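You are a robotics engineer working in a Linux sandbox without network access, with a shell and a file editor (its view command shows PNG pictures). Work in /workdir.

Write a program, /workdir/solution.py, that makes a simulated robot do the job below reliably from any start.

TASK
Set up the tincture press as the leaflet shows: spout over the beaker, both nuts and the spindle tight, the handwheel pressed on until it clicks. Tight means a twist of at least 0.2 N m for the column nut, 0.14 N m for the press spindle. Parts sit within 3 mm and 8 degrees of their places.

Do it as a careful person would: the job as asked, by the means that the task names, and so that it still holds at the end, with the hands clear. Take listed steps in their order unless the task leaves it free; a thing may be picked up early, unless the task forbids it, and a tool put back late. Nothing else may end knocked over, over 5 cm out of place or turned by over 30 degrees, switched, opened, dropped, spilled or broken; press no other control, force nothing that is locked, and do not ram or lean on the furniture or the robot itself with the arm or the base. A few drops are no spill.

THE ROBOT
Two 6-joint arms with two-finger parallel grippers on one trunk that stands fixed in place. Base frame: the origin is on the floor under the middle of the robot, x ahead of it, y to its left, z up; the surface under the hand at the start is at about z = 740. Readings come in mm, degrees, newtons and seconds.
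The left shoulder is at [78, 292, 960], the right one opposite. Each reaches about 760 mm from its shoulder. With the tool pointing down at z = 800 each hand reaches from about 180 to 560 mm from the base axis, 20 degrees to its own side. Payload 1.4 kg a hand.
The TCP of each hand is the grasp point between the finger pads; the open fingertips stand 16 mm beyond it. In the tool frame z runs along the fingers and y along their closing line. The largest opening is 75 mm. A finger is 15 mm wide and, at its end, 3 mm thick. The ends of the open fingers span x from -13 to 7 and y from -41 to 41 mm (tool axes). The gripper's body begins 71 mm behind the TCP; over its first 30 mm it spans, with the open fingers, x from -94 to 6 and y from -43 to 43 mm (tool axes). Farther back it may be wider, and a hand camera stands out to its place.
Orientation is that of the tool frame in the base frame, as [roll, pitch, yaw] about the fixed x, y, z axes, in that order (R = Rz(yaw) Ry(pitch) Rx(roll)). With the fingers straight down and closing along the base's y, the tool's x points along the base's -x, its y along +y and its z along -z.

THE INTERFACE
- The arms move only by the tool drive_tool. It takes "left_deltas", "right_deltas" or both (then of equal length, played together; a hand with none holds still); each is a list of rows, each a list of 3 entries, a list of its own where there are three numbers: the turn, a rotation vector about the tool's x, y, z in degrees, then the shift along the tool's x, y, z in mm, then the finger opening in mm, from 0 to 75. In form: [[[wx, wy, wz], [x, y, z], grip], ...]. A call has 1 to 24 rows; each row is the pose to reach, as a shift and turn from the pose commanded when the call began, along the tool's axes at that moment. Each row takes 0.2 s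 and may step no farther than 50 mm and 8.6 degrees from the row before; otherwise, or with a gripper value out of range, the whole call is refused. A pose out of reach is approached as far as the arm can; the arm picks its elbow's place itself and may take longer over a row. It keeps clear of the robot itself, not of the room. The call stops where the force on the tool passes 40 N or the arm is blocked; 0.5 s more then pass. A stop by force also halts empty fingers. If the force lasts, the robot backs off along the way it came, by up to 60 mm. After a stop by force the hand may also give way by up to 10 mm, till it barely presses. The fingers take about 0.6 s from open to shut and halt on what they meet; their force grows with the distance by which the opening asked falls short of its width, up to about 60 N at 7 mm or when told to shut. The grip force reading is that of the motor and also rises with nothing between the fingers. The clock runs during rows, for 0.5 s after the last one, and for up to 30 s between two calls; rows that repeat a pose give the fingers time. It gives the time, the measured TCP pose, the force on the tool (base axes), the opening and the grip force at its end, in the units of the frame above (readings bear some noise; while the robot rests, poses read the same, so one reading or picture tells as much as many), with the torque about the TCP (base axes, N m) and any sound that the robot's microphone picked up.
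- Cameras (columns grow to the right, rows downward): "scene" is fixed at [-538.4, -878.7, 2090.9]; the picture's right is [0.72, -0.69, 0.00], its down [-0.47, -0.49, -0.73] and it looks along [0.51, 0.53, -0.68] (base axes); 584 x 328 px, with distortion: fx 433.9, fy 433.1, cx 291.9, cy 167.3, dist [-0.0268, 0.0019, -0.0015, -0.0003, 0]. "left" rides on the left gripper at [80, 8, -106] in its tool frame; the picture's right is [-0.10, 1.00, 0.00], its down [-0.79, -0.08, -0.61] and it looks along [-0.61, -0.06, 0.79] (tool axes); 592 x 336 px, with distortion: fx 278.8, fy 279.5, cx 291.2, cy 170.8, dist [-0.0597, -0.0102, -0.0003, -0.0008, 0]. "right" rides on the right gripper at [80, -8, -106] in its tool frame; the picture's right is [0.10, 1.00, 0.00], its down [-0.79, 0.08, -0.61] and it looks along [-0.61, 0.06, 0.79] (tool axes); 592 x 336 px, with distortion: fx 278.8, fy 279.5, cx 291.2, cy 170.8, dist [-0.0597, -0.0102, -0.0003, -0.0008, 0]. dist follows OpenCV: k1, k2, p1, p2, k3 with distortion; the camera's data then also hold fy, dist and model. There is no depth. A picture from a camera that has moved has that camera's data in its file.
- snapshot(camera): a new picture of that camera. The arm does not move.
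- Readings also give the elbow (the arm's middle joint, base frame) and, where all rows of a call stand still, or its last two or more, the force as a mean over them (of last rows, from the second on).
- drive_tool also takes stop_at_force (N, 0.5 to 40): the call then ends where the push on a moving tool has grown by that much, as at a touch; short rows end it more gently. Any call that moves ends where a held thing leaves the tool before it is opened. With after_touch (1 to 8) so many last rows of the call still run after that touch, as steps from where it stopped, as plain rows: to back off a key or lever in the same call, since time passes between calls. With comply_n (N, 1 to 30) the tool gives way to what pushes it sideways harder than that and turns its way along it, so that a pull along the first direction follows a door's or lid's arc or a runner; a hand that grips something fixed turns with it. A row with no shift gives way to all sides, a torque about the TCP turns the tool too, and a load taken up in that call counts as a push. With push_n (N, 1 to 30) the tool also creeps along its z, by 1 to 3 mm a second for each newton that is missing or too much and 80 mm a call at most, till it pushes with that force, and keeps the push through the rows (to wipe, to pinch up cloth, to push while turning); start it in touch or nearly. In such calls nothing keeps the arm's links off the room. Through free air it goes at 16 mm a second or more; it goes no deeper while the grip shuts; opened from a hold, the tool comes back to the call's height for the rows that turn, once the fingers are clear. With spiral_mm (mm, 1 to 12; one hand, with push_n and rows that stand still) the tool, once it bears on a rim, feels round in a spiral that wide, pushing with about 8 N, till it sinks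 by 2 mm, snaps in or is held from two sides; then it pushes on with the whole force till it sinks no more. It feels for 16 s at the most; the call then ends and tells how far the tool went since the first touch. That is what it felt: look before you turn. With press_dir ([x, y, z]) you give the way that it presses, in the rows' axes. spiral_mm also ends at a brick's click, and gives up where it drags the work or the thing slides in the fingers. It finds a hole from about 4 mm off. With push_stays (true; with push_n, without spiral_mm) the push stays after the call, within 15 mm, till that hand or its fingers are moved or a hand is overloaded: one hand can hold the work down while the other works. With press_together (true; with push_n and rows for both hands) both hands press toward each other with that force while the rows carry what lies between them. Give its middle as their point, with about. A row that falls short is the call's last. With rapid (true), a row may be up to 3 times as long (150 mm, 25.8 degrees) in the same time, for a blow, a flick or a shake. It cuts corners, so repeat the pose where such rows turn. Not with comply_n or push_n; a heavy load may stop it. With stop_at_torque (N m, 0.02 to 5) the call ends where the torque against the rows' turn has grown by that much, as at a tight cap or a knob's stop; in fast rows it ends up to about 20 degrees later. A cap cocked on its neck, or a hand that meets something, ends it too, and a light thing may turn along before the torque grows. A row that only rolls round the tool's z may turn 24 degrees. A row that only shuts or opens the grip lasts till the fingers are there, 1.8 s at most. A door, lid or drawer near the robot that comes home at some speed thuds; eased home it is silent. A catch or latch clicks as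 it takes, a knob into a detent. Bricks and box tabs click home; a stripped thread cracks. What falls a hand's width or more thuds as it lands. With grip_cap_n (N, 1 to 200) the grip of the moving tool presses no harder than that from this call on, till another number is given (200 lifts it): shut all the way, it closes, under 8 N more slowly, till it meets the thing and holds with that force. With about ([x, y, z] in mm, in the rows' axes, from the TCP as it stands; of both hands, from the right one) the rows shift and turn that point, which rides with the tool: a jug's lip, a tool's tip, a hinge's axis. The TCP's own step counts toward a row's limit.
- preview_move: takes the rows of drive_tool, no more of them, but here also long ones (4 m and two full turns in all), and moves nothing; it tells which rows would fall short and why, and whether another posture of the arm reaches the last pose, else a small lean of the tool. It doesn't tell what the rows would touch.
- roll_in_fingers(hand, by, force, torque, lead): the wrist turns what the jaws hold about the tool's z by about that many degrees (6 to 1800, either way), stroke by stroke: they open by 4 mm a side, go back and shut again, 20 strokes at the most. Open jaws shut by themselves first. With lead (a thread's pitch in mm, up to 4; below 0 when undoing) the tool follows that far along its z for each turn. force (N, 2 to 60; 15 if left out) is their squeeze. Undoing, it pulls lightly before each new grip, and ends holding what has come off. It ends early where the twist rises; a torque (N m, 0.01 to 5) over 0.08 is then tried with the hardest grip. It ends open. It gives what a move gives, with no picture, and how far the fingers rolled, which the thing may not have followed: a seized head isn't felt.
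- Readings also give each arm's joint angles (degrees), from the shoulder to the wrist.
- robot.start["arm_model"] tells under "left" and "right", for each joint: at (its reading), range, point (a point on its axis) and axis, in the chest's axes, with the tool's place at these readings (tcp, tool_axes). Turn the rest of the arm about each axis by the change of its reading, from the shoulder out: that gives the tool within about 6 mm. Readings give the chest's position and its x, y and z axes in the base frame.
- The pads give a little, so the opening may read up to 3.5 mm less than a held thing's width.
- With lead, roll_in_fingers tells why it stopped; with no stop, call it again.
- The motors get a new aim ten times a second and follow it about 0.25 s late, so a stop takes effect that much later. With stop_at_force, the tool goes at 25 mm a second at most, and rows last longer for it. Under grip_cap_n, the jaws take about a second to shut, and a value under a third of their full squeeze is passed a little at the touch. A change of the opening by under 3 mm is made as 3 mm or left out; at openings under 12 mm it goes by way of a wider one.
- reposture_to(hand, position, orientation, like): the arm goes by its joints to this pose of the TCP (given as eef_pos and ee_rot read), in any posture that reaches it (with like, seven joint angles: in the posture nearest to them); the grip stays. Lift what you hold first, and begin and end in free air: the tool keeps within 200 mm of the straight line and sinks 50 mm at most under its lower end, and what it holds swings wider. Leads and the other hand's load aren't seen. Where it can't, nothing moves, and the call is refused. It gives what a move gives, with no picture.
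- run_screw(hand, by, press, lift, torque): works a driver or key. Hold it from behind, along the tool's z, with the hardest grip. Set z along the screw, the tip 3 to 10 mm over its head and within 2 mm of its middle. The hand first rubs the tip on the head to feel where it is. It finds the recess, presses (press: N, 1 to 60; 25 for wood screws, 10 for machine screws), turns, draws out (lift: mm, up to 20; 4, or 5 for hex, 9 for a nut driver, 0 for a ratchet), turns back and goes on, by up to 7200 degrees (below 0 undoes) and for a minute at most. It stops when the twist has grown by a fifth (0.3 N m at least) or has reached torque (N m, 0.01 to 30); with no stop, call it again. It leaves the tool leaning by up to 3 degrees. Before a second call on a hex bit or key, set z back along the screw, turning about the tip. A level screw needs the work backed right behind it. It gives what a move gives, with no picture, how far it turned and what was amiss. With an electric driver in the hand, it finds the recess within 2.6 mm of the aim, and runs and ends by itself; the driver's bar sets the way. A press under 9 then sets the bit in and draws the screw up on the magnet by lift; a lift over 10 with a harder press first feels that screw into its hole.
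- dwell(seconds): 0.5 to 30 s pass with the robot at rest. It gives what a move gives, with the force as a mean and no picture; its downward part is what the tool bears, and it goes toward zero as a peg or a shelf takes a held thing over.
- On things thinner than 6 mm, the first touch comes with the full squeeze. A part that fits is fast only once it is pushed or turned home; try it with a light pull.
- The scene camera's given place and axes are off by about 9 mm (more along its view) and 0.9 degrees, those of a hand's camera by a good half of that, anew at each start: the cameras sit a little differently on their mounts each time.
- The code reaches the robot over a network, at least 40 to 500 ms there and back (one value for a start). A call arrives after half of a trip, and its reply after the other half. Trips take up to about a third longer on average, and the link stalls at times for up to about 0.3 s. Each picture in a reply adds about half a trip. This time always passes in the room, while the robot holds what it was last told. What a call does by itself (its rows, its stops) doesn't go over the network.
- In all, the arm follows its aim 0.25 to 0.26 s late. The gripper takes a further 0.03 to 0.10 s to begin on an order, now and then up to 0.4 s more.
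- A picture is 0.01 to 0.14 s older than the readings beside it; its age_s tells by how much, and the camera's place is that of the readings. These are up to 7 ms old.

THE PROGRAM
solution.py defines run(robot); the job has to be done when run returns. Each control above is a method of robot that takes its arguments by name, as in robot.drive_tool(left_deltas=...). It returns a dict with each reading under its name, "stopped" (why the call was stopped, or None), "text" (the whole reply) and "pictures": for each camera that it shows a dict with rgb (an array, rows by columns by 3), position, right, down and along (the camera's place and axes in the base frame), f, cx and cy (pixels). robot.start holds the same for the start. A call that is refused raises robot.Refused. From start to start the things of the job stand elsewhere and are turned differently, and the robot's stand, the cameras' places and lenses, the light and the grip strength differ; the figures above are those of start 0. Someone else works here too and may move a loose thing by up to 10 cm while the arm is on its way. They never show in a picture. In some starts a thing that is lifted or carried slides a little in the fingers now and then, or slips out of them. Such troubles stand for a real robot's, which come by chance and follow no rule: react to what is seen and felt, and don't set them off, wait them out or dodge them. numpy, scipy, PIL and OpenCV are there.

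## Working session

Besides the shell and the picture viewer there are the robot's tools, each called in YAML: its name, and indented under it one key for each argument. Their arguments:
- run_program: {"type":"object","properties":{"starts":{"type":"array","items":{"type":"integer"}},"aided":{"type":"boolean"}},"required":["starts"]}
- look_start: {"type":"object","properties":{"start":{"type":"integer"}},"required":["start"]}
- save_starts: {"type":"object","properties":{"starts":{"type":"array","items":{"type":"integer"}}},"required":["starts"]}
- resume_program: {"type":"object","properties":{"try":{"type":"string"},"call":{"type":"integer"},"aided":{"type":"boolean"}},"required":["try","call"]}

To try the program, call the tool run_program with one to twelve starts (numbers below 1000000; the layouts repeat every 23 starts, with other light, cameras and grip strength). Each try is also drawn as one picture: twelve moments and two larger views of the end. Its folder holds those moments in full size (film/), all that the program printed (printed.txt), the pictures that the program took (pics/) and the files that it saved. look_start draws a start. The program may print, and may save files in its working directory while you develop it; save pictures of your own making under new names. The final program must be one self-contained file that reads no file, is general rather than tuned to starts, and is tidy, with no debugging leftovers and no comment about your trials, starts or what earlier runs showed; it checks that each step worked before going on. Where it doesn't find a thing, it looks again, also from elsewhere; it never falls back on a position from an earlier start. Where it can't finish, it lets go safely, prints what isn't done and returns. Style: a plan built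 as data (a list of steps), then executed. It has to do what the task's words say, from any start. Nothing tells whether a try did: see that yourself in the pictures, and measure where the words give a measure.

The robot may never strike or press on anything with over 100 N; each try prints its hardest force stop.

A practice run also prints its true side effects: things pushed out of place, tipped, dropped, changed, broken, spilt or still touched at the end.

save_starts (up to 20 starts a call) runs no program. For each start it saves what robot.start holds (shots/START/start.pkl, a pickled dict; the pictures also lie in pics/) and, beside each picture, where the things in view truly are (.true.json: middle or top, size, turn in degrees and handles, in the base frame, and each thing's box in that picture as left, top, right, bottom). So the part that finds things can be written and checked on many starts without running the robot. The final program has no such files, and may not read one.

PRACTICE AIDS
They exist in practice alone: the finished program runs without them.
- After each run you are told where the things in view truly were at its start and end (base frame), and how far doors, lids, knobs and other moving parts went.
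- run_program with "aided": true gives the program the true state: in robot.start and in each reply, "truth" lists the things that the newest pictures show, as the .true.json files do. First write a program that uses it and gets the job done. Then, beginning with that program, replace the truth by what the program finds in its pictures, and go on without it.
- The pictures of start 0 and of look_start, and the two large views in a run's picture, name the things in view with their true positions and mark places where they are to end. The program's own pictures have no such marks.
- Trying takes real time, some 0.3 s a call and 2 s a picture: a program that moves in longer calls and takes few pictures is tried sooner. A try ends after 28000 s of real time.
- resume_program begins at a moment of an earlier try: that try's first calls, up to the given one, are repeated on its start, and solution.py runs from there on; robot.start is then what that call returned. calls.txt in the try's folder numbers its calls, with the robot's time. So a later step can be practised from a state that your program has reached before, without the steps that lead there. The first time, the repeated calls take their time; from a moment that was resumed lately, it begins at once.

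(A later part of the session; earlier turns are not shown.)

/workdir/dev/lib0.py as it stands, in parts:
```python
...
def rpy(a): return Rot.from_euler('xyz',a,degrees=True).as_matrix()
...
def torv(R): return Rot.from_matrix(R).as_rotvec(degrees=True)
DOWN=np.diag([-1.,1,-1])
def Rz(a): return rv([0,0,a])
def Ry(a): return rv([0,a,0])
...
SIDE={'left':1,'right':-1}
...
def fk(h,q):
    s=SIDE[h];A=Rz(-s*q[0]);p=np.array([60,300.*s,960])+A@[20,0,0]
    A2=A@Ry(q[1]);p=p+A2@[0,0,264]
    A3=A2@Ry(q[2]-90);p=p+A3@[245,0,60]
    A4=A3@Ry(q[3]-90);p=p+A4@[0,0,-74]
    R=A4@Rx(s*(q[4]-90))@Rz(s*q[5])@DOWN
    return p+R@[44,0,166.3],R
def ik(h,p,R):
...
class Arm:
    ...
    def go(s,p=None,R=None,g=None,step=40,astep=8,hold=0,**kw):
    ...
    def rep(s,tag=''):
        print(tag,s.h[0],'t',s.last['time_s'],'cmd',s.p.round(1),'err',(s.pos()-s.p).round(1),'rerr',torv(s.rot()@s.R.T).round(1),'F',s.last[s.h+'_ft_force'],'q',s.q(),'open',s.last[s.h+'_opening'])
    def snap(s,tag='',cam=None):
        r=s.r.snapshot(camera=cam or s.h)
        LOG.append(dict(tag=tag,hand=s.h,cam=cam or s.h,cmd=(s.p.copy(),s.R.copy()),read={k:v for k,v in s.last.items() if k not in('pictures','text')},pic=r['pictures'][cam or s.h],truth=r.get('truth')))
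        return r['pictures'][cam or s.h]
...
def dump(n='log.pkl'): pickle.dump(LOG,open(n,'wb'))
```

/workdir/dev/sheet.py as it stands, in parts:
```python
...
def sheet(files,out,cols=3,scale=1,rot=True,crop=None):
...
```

View /workdir/tmp/a.png

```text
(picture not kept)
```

View /workdir/tmp/b.png

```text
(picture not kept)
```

```bash
cd /workdir; ls runs; cat > tmp/t.py <<'E'
import sys;sys.path.insert(0,'dev')
from lib0 import *
L=pickle.load(open('runs/007_start1/log.pkl','rb'))
def jac(h,q):
    p,R=fk(h,q);J=np.zeros((6,6))
    for i in range(6):
        d=np.zeros(6);d[i]=1e-3
        p2,R2=fk(h,q+d);J[:3,i]=(p2-p)/1000/np.radians(1e-3);J[3:,i]=torv(R2@R.T)/1e-3
    return J
np.set_printoptions(precision=2)
for h in SIDE:
    X=[];Y=[]
    for l in L:
        if l['hand']!=h: continue
        r=l['read'];q=ik(h,np.array(r[h+'_eef_pos'])-(np.array(r['chest position'])-[0,0,960]),rpy(r[h+'_ee_rot']));qc=ik(h,*l['cmd'])
        W=np.r_[r[h+'_mean force'],r[h+'_torque']]
        tau=jac(h,q).T@W
        X.append(qc-q);Y.append(tau)
        print(h[0],qc-q,tau)
    X=np.array(X);Y=np.array(Y)
    for i in range(6):
        c=np.polyfit(np.radians(X[:,i]),Y[:,i],1);print(i,c,np.std(np.polyval(c,np.radians(X[:,i]))-Y[:,i]).round(3))
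for h in SIDE:
    for l in [l for l in L if l['hand']==h][:4]:
        r=l['read'];p=l['pic'];R=rpy(r[h+'_ee_rot'])
        print(h,R.T@(p['position']-r[h+'_eef_pos']),R.T@p['along'],R.T@p['right'],p['f'],p['cx'],p['cy'])
E
python3 tmp/t.py
```

```text
003_start1
004_start1
005_start11
006_start1
007_start1
l [ 0.03  0.49 -0.82  0.83 -0.29 -0.47] [-0.02  0.55  1.7   1.08  0.03  0.04]
l [ 0.08  0.4  -0.88  0.69 -0.47 -0.42] [ 0.1   0.73  1.94  1.28 -0.06  0.09]
l [ 0.03  0.7  -1.15 -0.14  0.46 -0.55] [ 0.03  0.59  1.58  1.13 -0.07  0.07]
l [-0.25 -0.2   0.24 -0.33  0.34 -0.63] [ 0.13 -0.52 -1.11 -0.69 -0.02 -0.02]
l [-0.33 -0.89  0.46 -0.46 -0.55  0.49] [-0.13 -0.49 -1.56 -1.15  0.08  0.1 ]
l [ 0.41  0.99  0.33 -0.52  0.39 -0.49] [-0.12 -0.6  -0.37  0.14 -0.02  0.02]
l [-0.13 -1.29  0.74 -0.47  0.36  0.88] [-0.11 -0.46 -1.82 -1.31 -0.09  0.13]
l [ 0.13 -0.96  0.15 -0.25  0.41 -0.57] [ 0.05 -0.45 -1.71 -1.23 -0.01 -0.17]
l [-0.19 -1.43  0.77  0.46 -0.46  0.59] [ 0.07 -0.29 -1.48 -1.13  0.04  0.  ]
l [-0.11 -1.1   0.9  -0.7   0.29  0.34] [-0.03 -0.4  -1.57 -1.    0.01 -0.06]
l [-0.23  0.55 -0.77  0.68 -0.63 -0.52] [ 0.32  0.67  1.89  1.18 -0.14  0.25]
l [ 0.36  0.81 -0.8   0.43  0.62  0.74] [-0.26  0.54  1.6   1.01  0.11 -0.25]
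l [ 0.3   0.73  0.8  -0.54 -0.51  0.59] [-0.17 -0.86 -0.67 -0.21  0.12 -0.07]
l [ 0.03  1.04  0.07 -0.21 -0.01  0.16] [-0.21 -0.63 -0.24  0.18  0.07 -0.04]
l [-0.15  0.58  0.77 -0.65  0.3  -0.35] [ 0.14 -0.38 -0.02  0.25 -0.17  0.08]
l [-0.24  0.79  0.81 -0.79  0.2  -0.16] [ 0.14 -0.52 -0.24  0.14 -0.12  0.06]
l [-0.08  0.7   0.68 -0.58  0.41 -0.28] [ 0.14 -0.53 -0.29  0.11 -0.16  0.08]
l [ 0.02 -0.71  0.39 -0.86 -0.24 -0.15] [ 0.01 -0.23 -1.42 -1.03  0.    0.  ]
l [ 0.23  1.4  -1.47  0.81  0.5   0.62] [-0.08  0.95  2.21  1.62  0.01 -0.09]
l [ 0.06  1.17 -1.02  0.68  0.32  0.27] [-0.2   1.52  2.63  2.39  0.03 -0.07]
l [-0.31 -1.28  0.58 -0.39 -0.71 -0.71] [-0.18 -0.17 -1.38 -0.83  0.13  0.01]
0 [-17.82  -0.02] 0.131
1 [15.91 -0.08] 0.585
2 [-97.99   0.05] 0.695
3 [72.77  0.23] 0.78
4 [-3.68 -0.01] 0.083
5 [-3.68  0.01] 0.1
r [ 0.04  0.76 -0.77  0.41  0.06  0.34] [-0.02  0.53  1.67  1.06  0.01 -0.03]
r [-0.14  0.29 -0.59  0.51 -0.53 -0.24] [0.05 0.65 1.86 1.24 0.02 0.02]
r [ 0.13  1.19 -1.76  0.07  0.53 -0.26] [-0.18  0.71  2.03  1.5  -0.    0.01]
r [-0.19  0.55 -0.86  0.12 -0.52  0.71] [ 0.36  0.65  1.61  1.08 -0.   -0.15]
r [ 0.19 -1.23  0.85 -0.58  0.57 -0.73] [-0.01 -0.51 -1.44 -1.01  0.01 -0.06]
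r [-0.49  1.01  0.26 -0.27 -0.49  0.41] [ 0.3  -0.52 -0.32  0.14 -0.07 -0.02]
r [-0.36 -1.6   1.03 -0.8  -0.51  0.54] [ 0.02 -0.31 -1.74 -1.32 -0.04  0.15]
r [ 0.53 -1.26  0.59 -0.56 -0.33 -0.58] [ 0.03 -0.44 -1.78 -1.3   0.15 -0.19]
r [-0.26 -1.32  0.7   0.53 -0.62  0.81] [ 0.22 -0.21 -1.52 -1.22 -0.1   0.02]
r [-0.08 -0.94  0.7  -0.96 -0.45  0.45] [ 0.37 -0.42 -1.68 -1.08 -0.16 -0.01]
r [-0.19  0.99 -1.05  0.73 -0.68 -0.55] [ 0.33  0.61  1.94  1.24 -0.11  0.23]
r [ 0.51  0.69 -0.87  0.9   0.85  0.67] [-0.42  0.56  1.69  1.05  0.16 -0.21]
r [-0.19  1.15  0.08 -0.23 -0.61 -0.43] [ 0.14 -0.63 -0.22  0.2  -0.02  0.01]
r [-0.17  1.13  0.64 -0.77 -0.1  -0.43] [ 0.15 -0.54 -0.    0.38 -0.08  0.08]
r [-0.35  1.25  0.15 -0.5   0.01 -0.24] [ 0.34 -0.18  0.49  0.72 -0.14  0.08]
r [-0.17  0.24  0.31 -0.15 -0.1  -0.12] [ 0.18 -0.39 -0.12  0.2  -0.16  0.06]
r [-0.4   0.63  0.16 -0.1   0.11 -0.45] [ 0.24 -0.54 -0.3   0.11 -0.17  0.09]
r [-0.73  0.95 -0.04 -0.01  0.21 -0.7 ] [ 0.22 -0.6  -0.3   0.13 -0.15  0.06]
r [-0.21  1.54 -1.1  -0.93 -0.65  0.35] [ 0.1   1.11  2.54  2.16  0.03 -0.02]
r [-0.57 -1.15 -1.37  1.11 -0.76 -0.66] [ 0.31  0.97  0.51 -0.04 -0.03  0.02]
r [ 0.35 -1.21  0.17 -0.4  -0.46 -0.14] [-0.16 -0.35 -1.93 -1.46  0.11 -0.05]
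r [ 0.08  1.25 -1.06  1.17  0.39  0.33] [-0.15  0.69  1.81  1.37  0.03  0.01]
0 [-26.81   0.05] 0.138
1 [8.84 0.  ] 0.565
2 [-91.15  -0.06] 0.709
3 [35.    0.25] 0.972
4 [ 2.01 -0.03] 0.094
5 [-3.15  0.  ] 0.095
left [  78.03    6.81 -106.58] [-0.61 -0.06  0.79] [-0.1  1.  -0. ] 278.8 291.2 170.8
left [  78.66    6.56 -106.47] [-0.61 -0.06  0.79] [-0.1  1.   0. ] 278.8 291.2 170.8
left [  77.99    8.11 -106.12] [-0.61 -0.06  0.79] [-0.1  1.   0. ] 278.8 291.2 170.8
left [  77.88    8.47 -106.48] [-0.61 -0.06  0.79] [-0.1  1.   0. ] 278.8 291.2 170.8
right [  79.22   -6.99 -105.94] [-0.61  0.06  0.79] [ 0.1  1.  -0. ] 278.8 291.2 170.8
right [  79.58   -7.12 -106.21] [-0.61  0.06  0.79] [ 0.1  1.  -0. ] 278.8 291.2 170.8
right [  78.94   -6.94 -106.22] [-0.61  0.06  0.79] [0.1 1.  0. ] 278.8 291.2 170.8
right [  79.68   -6.97 -106.46] [-0.61  0.06  0.79] [ 0.1  1.  -0. ] 278.8 291.2 170.8
```

```bash
cd /workdir; cat > tmp/t.py <<'E'
import sys;sys.path.insert(0,'dev')
from lib0 import *
from scipy.optimize import least_squares
L=pickle.load(open('runs/007_start1/log.pkl','rb'))
def jac(h,q):
    p,R=fk(h,q);J=np.zeros((6,6))
    for i in range(6):
        d=np.zeros(6);d[i]=1e-3
        p2,R2=fk(h,q+d);J[:3,i]=(p2-p)/1000/np.radians(1e-3);J[3:,i]=torv(R2@R.T)/1e-3
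    return J
np.set_printoptions(precision=3)
D=[]
for l in L:
    h=l['hand'];r=l['read'];q=np.array(r[h+'_joint angles'])[[0,1,3,4,5,6]];qc=ik(h,*l['cmd'])
    q2=ik(h,np.array(r[h+'_eef_pos']),rpy(r[h+'_ee_rot']))
    D.append((jac(h,q),np.radians(qc-q),np.r_[r[h+'_mean force'],r[h+'_torque']],q2-q))
print(np.std([d[3] for d in D],0),np.mean([d[3] for d in D],0))
def res(x,mode):
    o=[]
    for J,e,W,_ in D:
        t=-x[:6]*e
        if mode==0:
            w=np.linalg.solve(J@J.T+np.diag([x[6]**2]*3+[x[7]**2]*3),J@t)
        if mode==1:
            F=np.linalg.solve(J[:3]@J[:3].T+x[6]**2*np.eye(3),J[:3]@t);w=np.r_[F,np.linalg.lstsq(J[3:].T,t-J[:3].T@F,rcond=None)[0]*x[7]]
        o.append((w-W)*[1,1,1,10,10,10])
    return np.ravel(o)
for mode in (0,1):
    s=least_squares(res,[80,80,80,10,10,10,.05,.5],args=(mode,));print(s.x,s.fun.reshape(-1,6).std(0))
print(np.std([d[2] for d in D],0))
E
python3 tmp/t.py
```

```text
[0.036 0.041 0.064 0.063 0.036 0.042] [ 0.008  0.003 -0.006  0.001  0.006  0.008]
[ 42.535  36.551 174.275  21.398   6.074  39.784   0.098   3.659] [2.026 0.826 0.882 0.422 0.501 0.291]
[ 43.674  35.88  182.511  21.947  16.677  31.606  -0.102   0.179] [2.042 0.879 0.876 0.326 0.471 0.292]
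[4.192 1.585 1.913 0.049 0.053 0.046]
```

```bash
cd /workdir; python3 - <<'E'
import pickle
S=set()
for s in list(range(25))+[46]:
    d=pickle.load(open(f'shots/{s}/start.pkl','rb'))
    for c,p in d['pictures'].items(): S.add((c,p['f'],p['fy'],p['cx'],p['cy'],tuple(p['dist']),p['model'],p['rgb'].shape))
for x in sorted(S): print(x)
E
cat > dev/e1.py <<'E'
def run(robot):
    A={h:Arm(robot,h) for h in SIDE}
    for h,a in A.items():
        s=SIDE[h]
        a.go([350,330*s,1020],Ry(-30)@DOWN)
        a.go([520,330*s,1150],Ry(-80)@DOWN)
        for g in (75,50,25,0):
            a.go(g=g,hold=5);a.snap('finger')
        a.go(g=75)
    l,r=A['left'],A['right']
    l.go([400,130,1060],Rz(-75)@Ry(-70)@DOWN);l.rep()
    r.go([400,-200,1020],Ry(-25)@DOWN);r.rep()
    for yaw,pit in ((0,25),(45,25),(85,20),(-60,25)):
        r.go([390,-150,990],Rz(yaw)@Ry(-pit)@DOWN,hold=4);r.rep();r.snap('other',cam='left')
    dump()
E
cat dev/lib0.py dev/e1.py > solution.py
```

```text
('left', 278.8, 279.5, 291.2, 170.8, (np.float64(-0.0597), np.float64(-0.0102), np.float64(-0.0003), np.float64(-0.0008), np.float64(0.0)), 'radial', (336, 592, 3))
('right', 278.8, 279.5, 291.2, 170.8, (np.float64(-0.0597), np.float64(-0.0102), np.float64(-0.0003), np.float64(-0.0008), np.float64(0.0)), 'radial', (336, 592, 3))
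('scene', 318.4, 317.8, 291.9, 167.3, (np.float64(-0.0268), np.float64(0.0019), np.float64(-0.0015), np.float64(-0.0003), np.float64(0.0)), 'radial', (328, 584, 3))
('scene', 325.9, 325.3, 291.9, 167.3, (np.float64(-0.0268), np.float64(0.0019), np.float64(-0.0015), np.float64(-0.0003), np.float64(0.0)), 'radial', (328, 584, 3))
('scene', 343.3, 342.7, 291.9, 167.3, (np.float64(-0.0268), np.float64(0.0019), np.float64(-0.0015), np.float64(-0.0003), np.float64(0.0)), 'radial', (328, 584, 3))
('scene', 355.2, 354.5, 291.9, 167.3, (np.float64(-0.0268), np.float64(0.0019), np.float64(-0.0015), np.float64(-0.0003), np.float64(0.0)), 'radial', (328, 584, 3))
('scene', 378.1, 377.5, 291.9, 167.3, (np.float64(-0.0268), np.float64(0.0019), np.float64(-0.0015), np.float64(-0.0003), np.float64(0.0)), 'radial', (328, 584, 3))
('scene', 385.2, 384.5, 291.9, 167.3, (np.float64(-0.0268), np.float64(0.0019), np.float64(-0.0015), np.float64(-0.0003), np.float64(0.0)), 'radial', (328, 584, 3))
('scene', 385.5, 384.8, 291.9, 167.3, (np.float64(-0.0268), np.float64(0.0019), np.float64(-0.0015), np.float64(-0.0003), np.float64(0.0)), 'radial', (328, 584, 3))
('scene', 391.8, 391.1, 291.9, 167.3, (np.float64(-0.0268), np.float64(0.0019), np.float64(-0.0015), np.float64(-0.0003), np.float64(0.0)), 'radial', (328, 584, 3))
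('scene', 393.0, 392.3, 291.9, 167.3, (np.float64(-0.0268), np.float64(0.0019), np.float64(-0.0015), np.float64(-0.0003), np.float64(0.0)), 'radial', (328, 584, 3))
('scene', 397.7, 397.0, 291.9, 167.3, (np.float64(-0.0268), np.float64(0.0019), np.float64(-0.0015), np.float64(-0.0003), np.float64(0.0)), 'radial', (328, 584, 3))
('scene', 398.3, 397.6, 291.9, 167.3, (np.float64(-0.0268), np.float64(0.0019), np.float64(-0.0015), np.float64(-0.0003), np.float64(0.0)), 'radial', (328, 584, 3))
('scene', 405.1, 404.3, 291.9, 167.3, (np.float64(-0.0268), np.float64(0.0019), np.float64(-0.0015), np.float64(-0.0003), np.float64(0.0)), 'radial', (328, 584, 3))
('scene', 433.9, 433.1, 291.9, 167.3, (np.float64(-0.0268), np.float64(0.0019), np.float64(-0.0015), np.float64(-0.0003), np.float64(0.0)), 'radial', (328, 584, 3))
```

run_program:
  starts: [1]
  aided: true

```text
start 1: the program ran to its end; ended at 45 s after 32 calls; force stops 0; side effects: none; picture: runs/008_start1/film.png
truly, at the start (base frame, mm): press base middle [514.0, 48.0, 842.0], turned -100.0 degrees; small beaker middle [320.0, -152.0, 760.0], turned -14.0 degrees; drip pan middle [329.0, 124.0, 751.0], turned -101.0 degrees; drain plate middle [324.0, 252.0, 745.0], turned 129.0 degrees; press basket middle [426.0, 437.0, 775.0], turned -54.0 degrees; herb bundle middle [424.0, 261.0, 764.0], turned -23.0 degrees; press piston middle [369.0, 611.0, 755.0], turned -89.0 degrees; pressure block middle [305.0, -62.0, 752.0], turned 167.0 degrees; crossbar middle [599.0, -163.0, 751.0], turned -8.0 degrees; column nut middle [459.0, -165.0, 747.0], turned -91.0 degrees; column nut middle [642.0, 39.0, 747.0], turned -104.0 degrees; press spindle middle [428.0, -358.0, 751.0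], turned -172.0 degrees; handwheel middle [307.0, -240.0, 749.0], turned 160.0 degrees; cleaning cloth middle [483.0, -642.0, 921.0], its own corners [[413.0, -564.0, 913.0], [409.0, -574.0, 919.0], [394.0, -582.0, 922.0], [418.0, -563.0, 929.0]], 27% lying open; screw rest middle [488.0, -250.0, 757.0], turned -90.0 degrees
truly, at the end (base frame, mm): press base middle [514.0, 48.0, 842.0], turned -100.0 degrees; small beaker middle [320.0, -152.0, 760.0], turned -14.0 degrees; drip pan middle [329.0, 124.0, 751.0], turned -101.0 degrees; drain plate middle [324.0, 252.0, 745.0], turned 129.0 degrees; press basket middle [426.0, 437.0, 775.0], turned -54.0 degrees; herb bundle middle [424.0, 261.0, 764.0], turned -23.0 degrees; press piston middle [369.0, 611.0, 755.0], turned -89.0 degrees; pressure block middle [305.0, -62.0, 752.0], turned 167.0 degrees; crossbar middle [599.0, -163.0, 751.0], turned -8.0 degrees; column nut middle [459.0, -165.0, 747.0], turned -91.0 degrees; column nut middle [642.0, 39.0, 747.0], turned -104.0 degrees; press spindle middle [428.0, -358.0, 751.0], turned -172.0 degrees; handwheel middle [307.0, -240.0, 749.0], turned 160.0 degrees; screw rest middle [488.0, -250.0, 757.0], turned -90.0 degrees
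 l t 29.7 cmd [ 400.  130. 1060.] err [ 2.4  4.2 -2.2] rerr [ 0.2 -0.   1.9] F [-4.0, -1.0, -2.6] q [  5.9  -4.8 112.1  26.4  30.1 -39.7] open 74.9
 r t 31.7 cmd [ 400. -200. 1020.] err [ 4.2 -2.8  0.6] rerr [ 0.3 -1.5  1. ] F [-4.1, -2.4, -4.0] q [17.2  4.8 91.6 58.1 96.9 14.7] open 74.9
 r t 33.5 cmd [ 390. -150.  990.] err [-0.9 -1.3  3.3] rerr [ 0.5 -0.3  0.4] F [1.2, -0.8, 2.9] q [ 26.3   6.7  95.1  54.9 100.3  23.9] open 74.9
 r t 36.4 cmd [ 390. -150.  990.] err [-0.8  0.3 -2. ] rerr [-0.4 -0.4 -0.5] F [-4.0, -0.1, -3.8] q [ 23.    6.7  96.4  53.3  81.5 -19.9] open 74.9
 r t 39.2 cmd [ 390. -150.  990.] err [-1.4 -1.5  1.5] rerr [-0.6 -0.7 -0.5] F [-6.7, -1.9, -2.0] q [ 22.5  14.9  84.2  70.9  73.1 -60.7] open 74.9
 r t 44.6 cmd [ 390. -150.  990.] err [-1.4 -1.4  1.7] rerr [ 0.7  0.1 -0.1] F [-4.6, -3.7, -2.7] q [ 28.8  19.1  78.8  81.3 114.3  88.8] open 74.9
```

```bash
cd /workdir; R=$(ls -d runs/* | tail -1); cat > tmp/t.py <<'E'
import sys;sys.path.insert(0,'dev')
from lib0 import *;from sheet import sheet
L=pickle.load(open(sys.argv[1]+'/log.pkl','rb'))
g=lambda im:(255*(im/255.)**0.6).astype(np.uint8)
sheet([g(l['pic']['rgb']) for l in L],'tmp/a.png',3,1)
E
python3 tmp/t.py $R
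```

```text
(no output)
```

View /workdir/tmp/a.png

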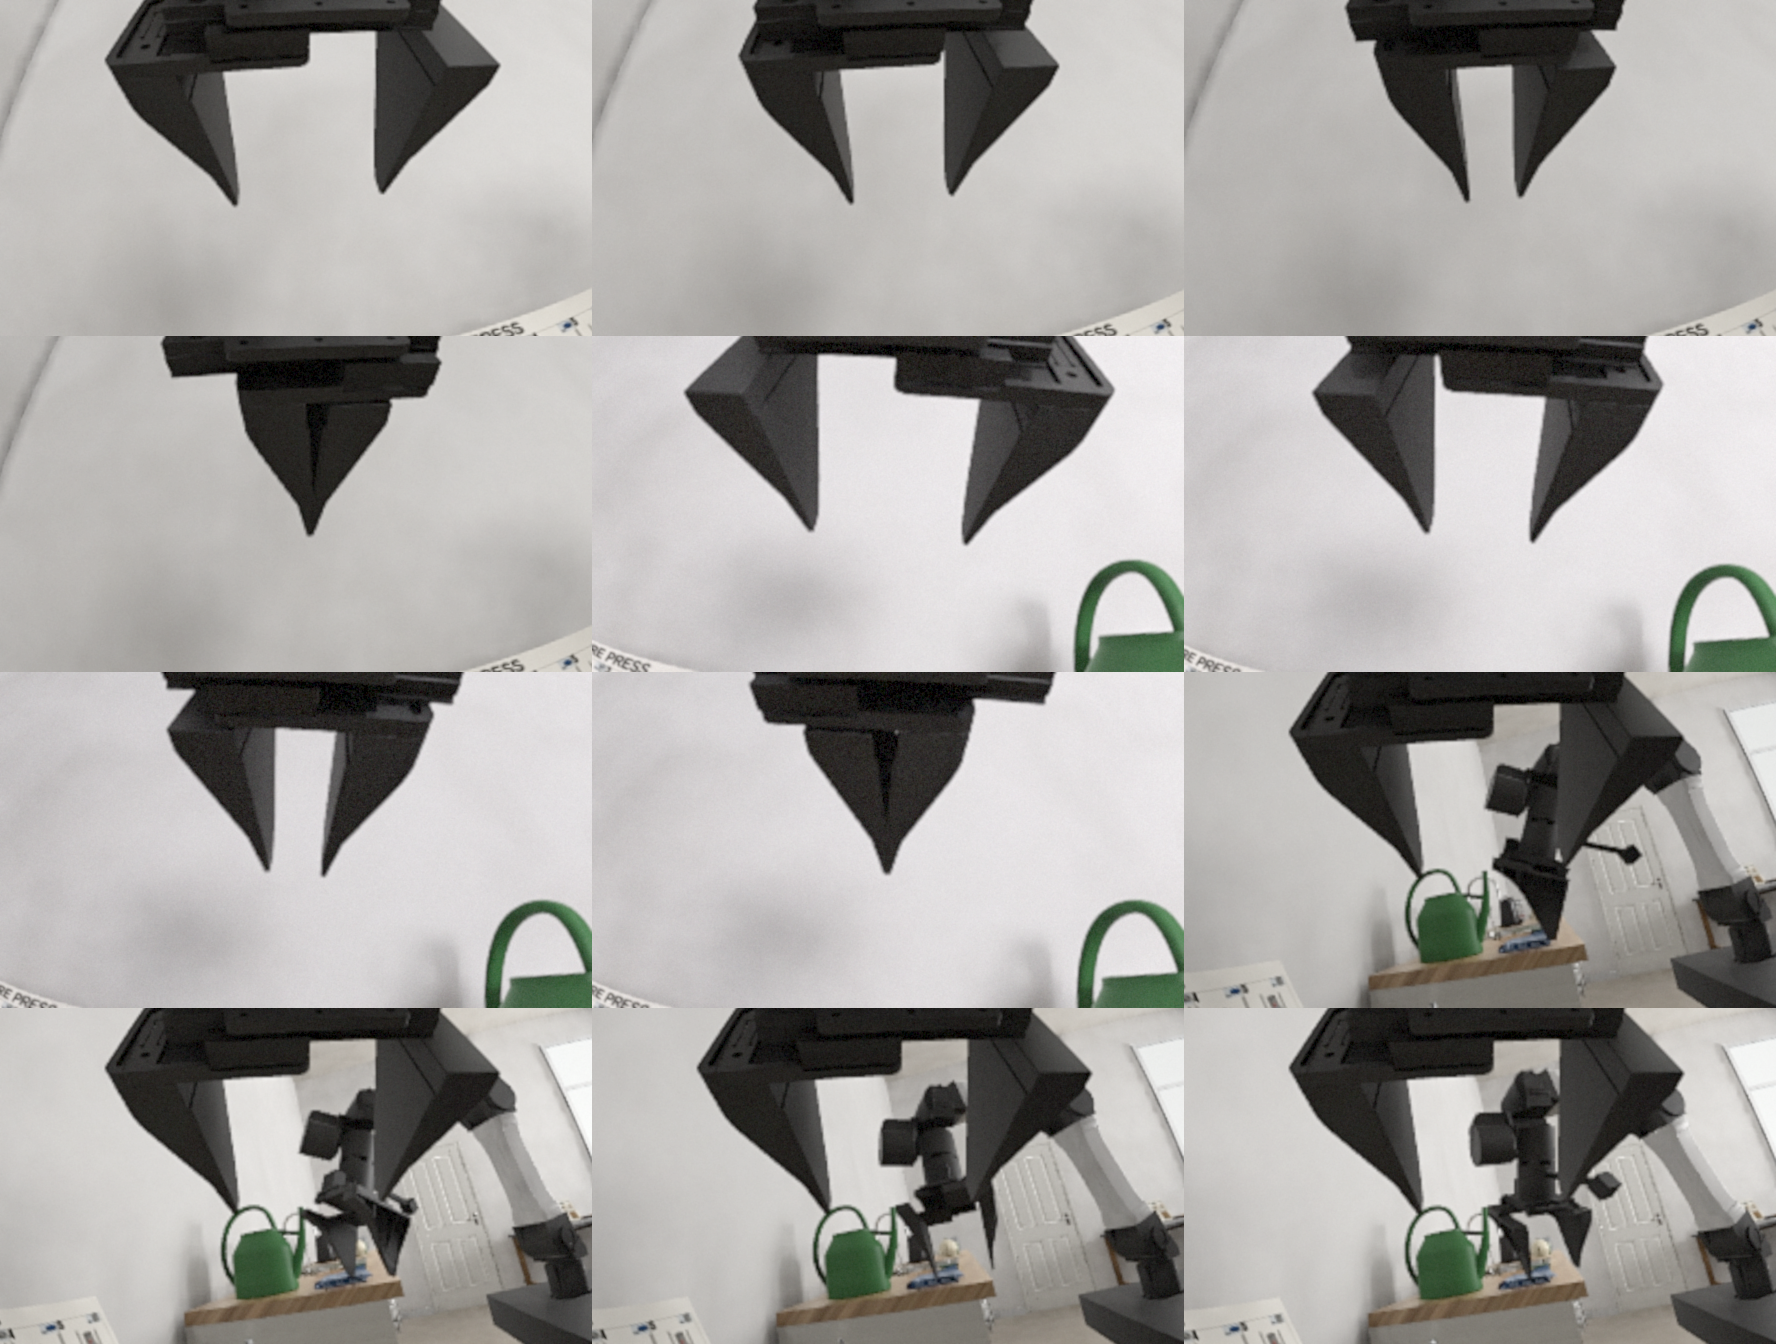

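```bash
cd /workdir; cat > tmp/t.py <<'E'
import sys;sys.path.insert(0,'dev')
from lib0 import *;from sheet import sheet
from PIL import Image,ImageDraw
L=pickle.load(open('runs/008_start1/log.pkl','rb'))
g=lambda im:(255*(im/255.)**0.55).astype(np.uint8)
sheet([g(l['pic']['rgb']) for l in L[8:]],'tmp/a.png',4,2.4,crop=(280,60,470,290))
print([l['read'][l['hand']+'_opening'] for l in L])
W=Image.new('RGB',(1680,1680))
for k,i in enumerate((0,2)):
    im=Image.fromarray(g(L[i]['pic']['rgb'])).crop((85,126,505,336)).resize((1680,840),Image.BICUBIC)
    d=ImageDraw.Draw(im)
    for x in range(100,505,20):
        for y in range(140,336,20):
            X,Y=(x-85+.5)*4,(y-126+.5)*4;d.ellipse((X-1,Y-1,X+1,Y+1),fill=(255,0,0))
            if y==140:d.text((X-8,Y-14),str(x),fill=(255,0,0))
            if x==100:d.text((X-28,Y-4),str(y),fill=(255,0,0))
    W.paste(im,(0,840*k))
W.save('tmp/b.png')
E
python3 tmp/t.py
```

```text
[74.9, 49.9, 25.0, 0.0, 74.9, 49.9, 25.0, 0.0, 74.9, 74.9, 74.9, 74.9]
```

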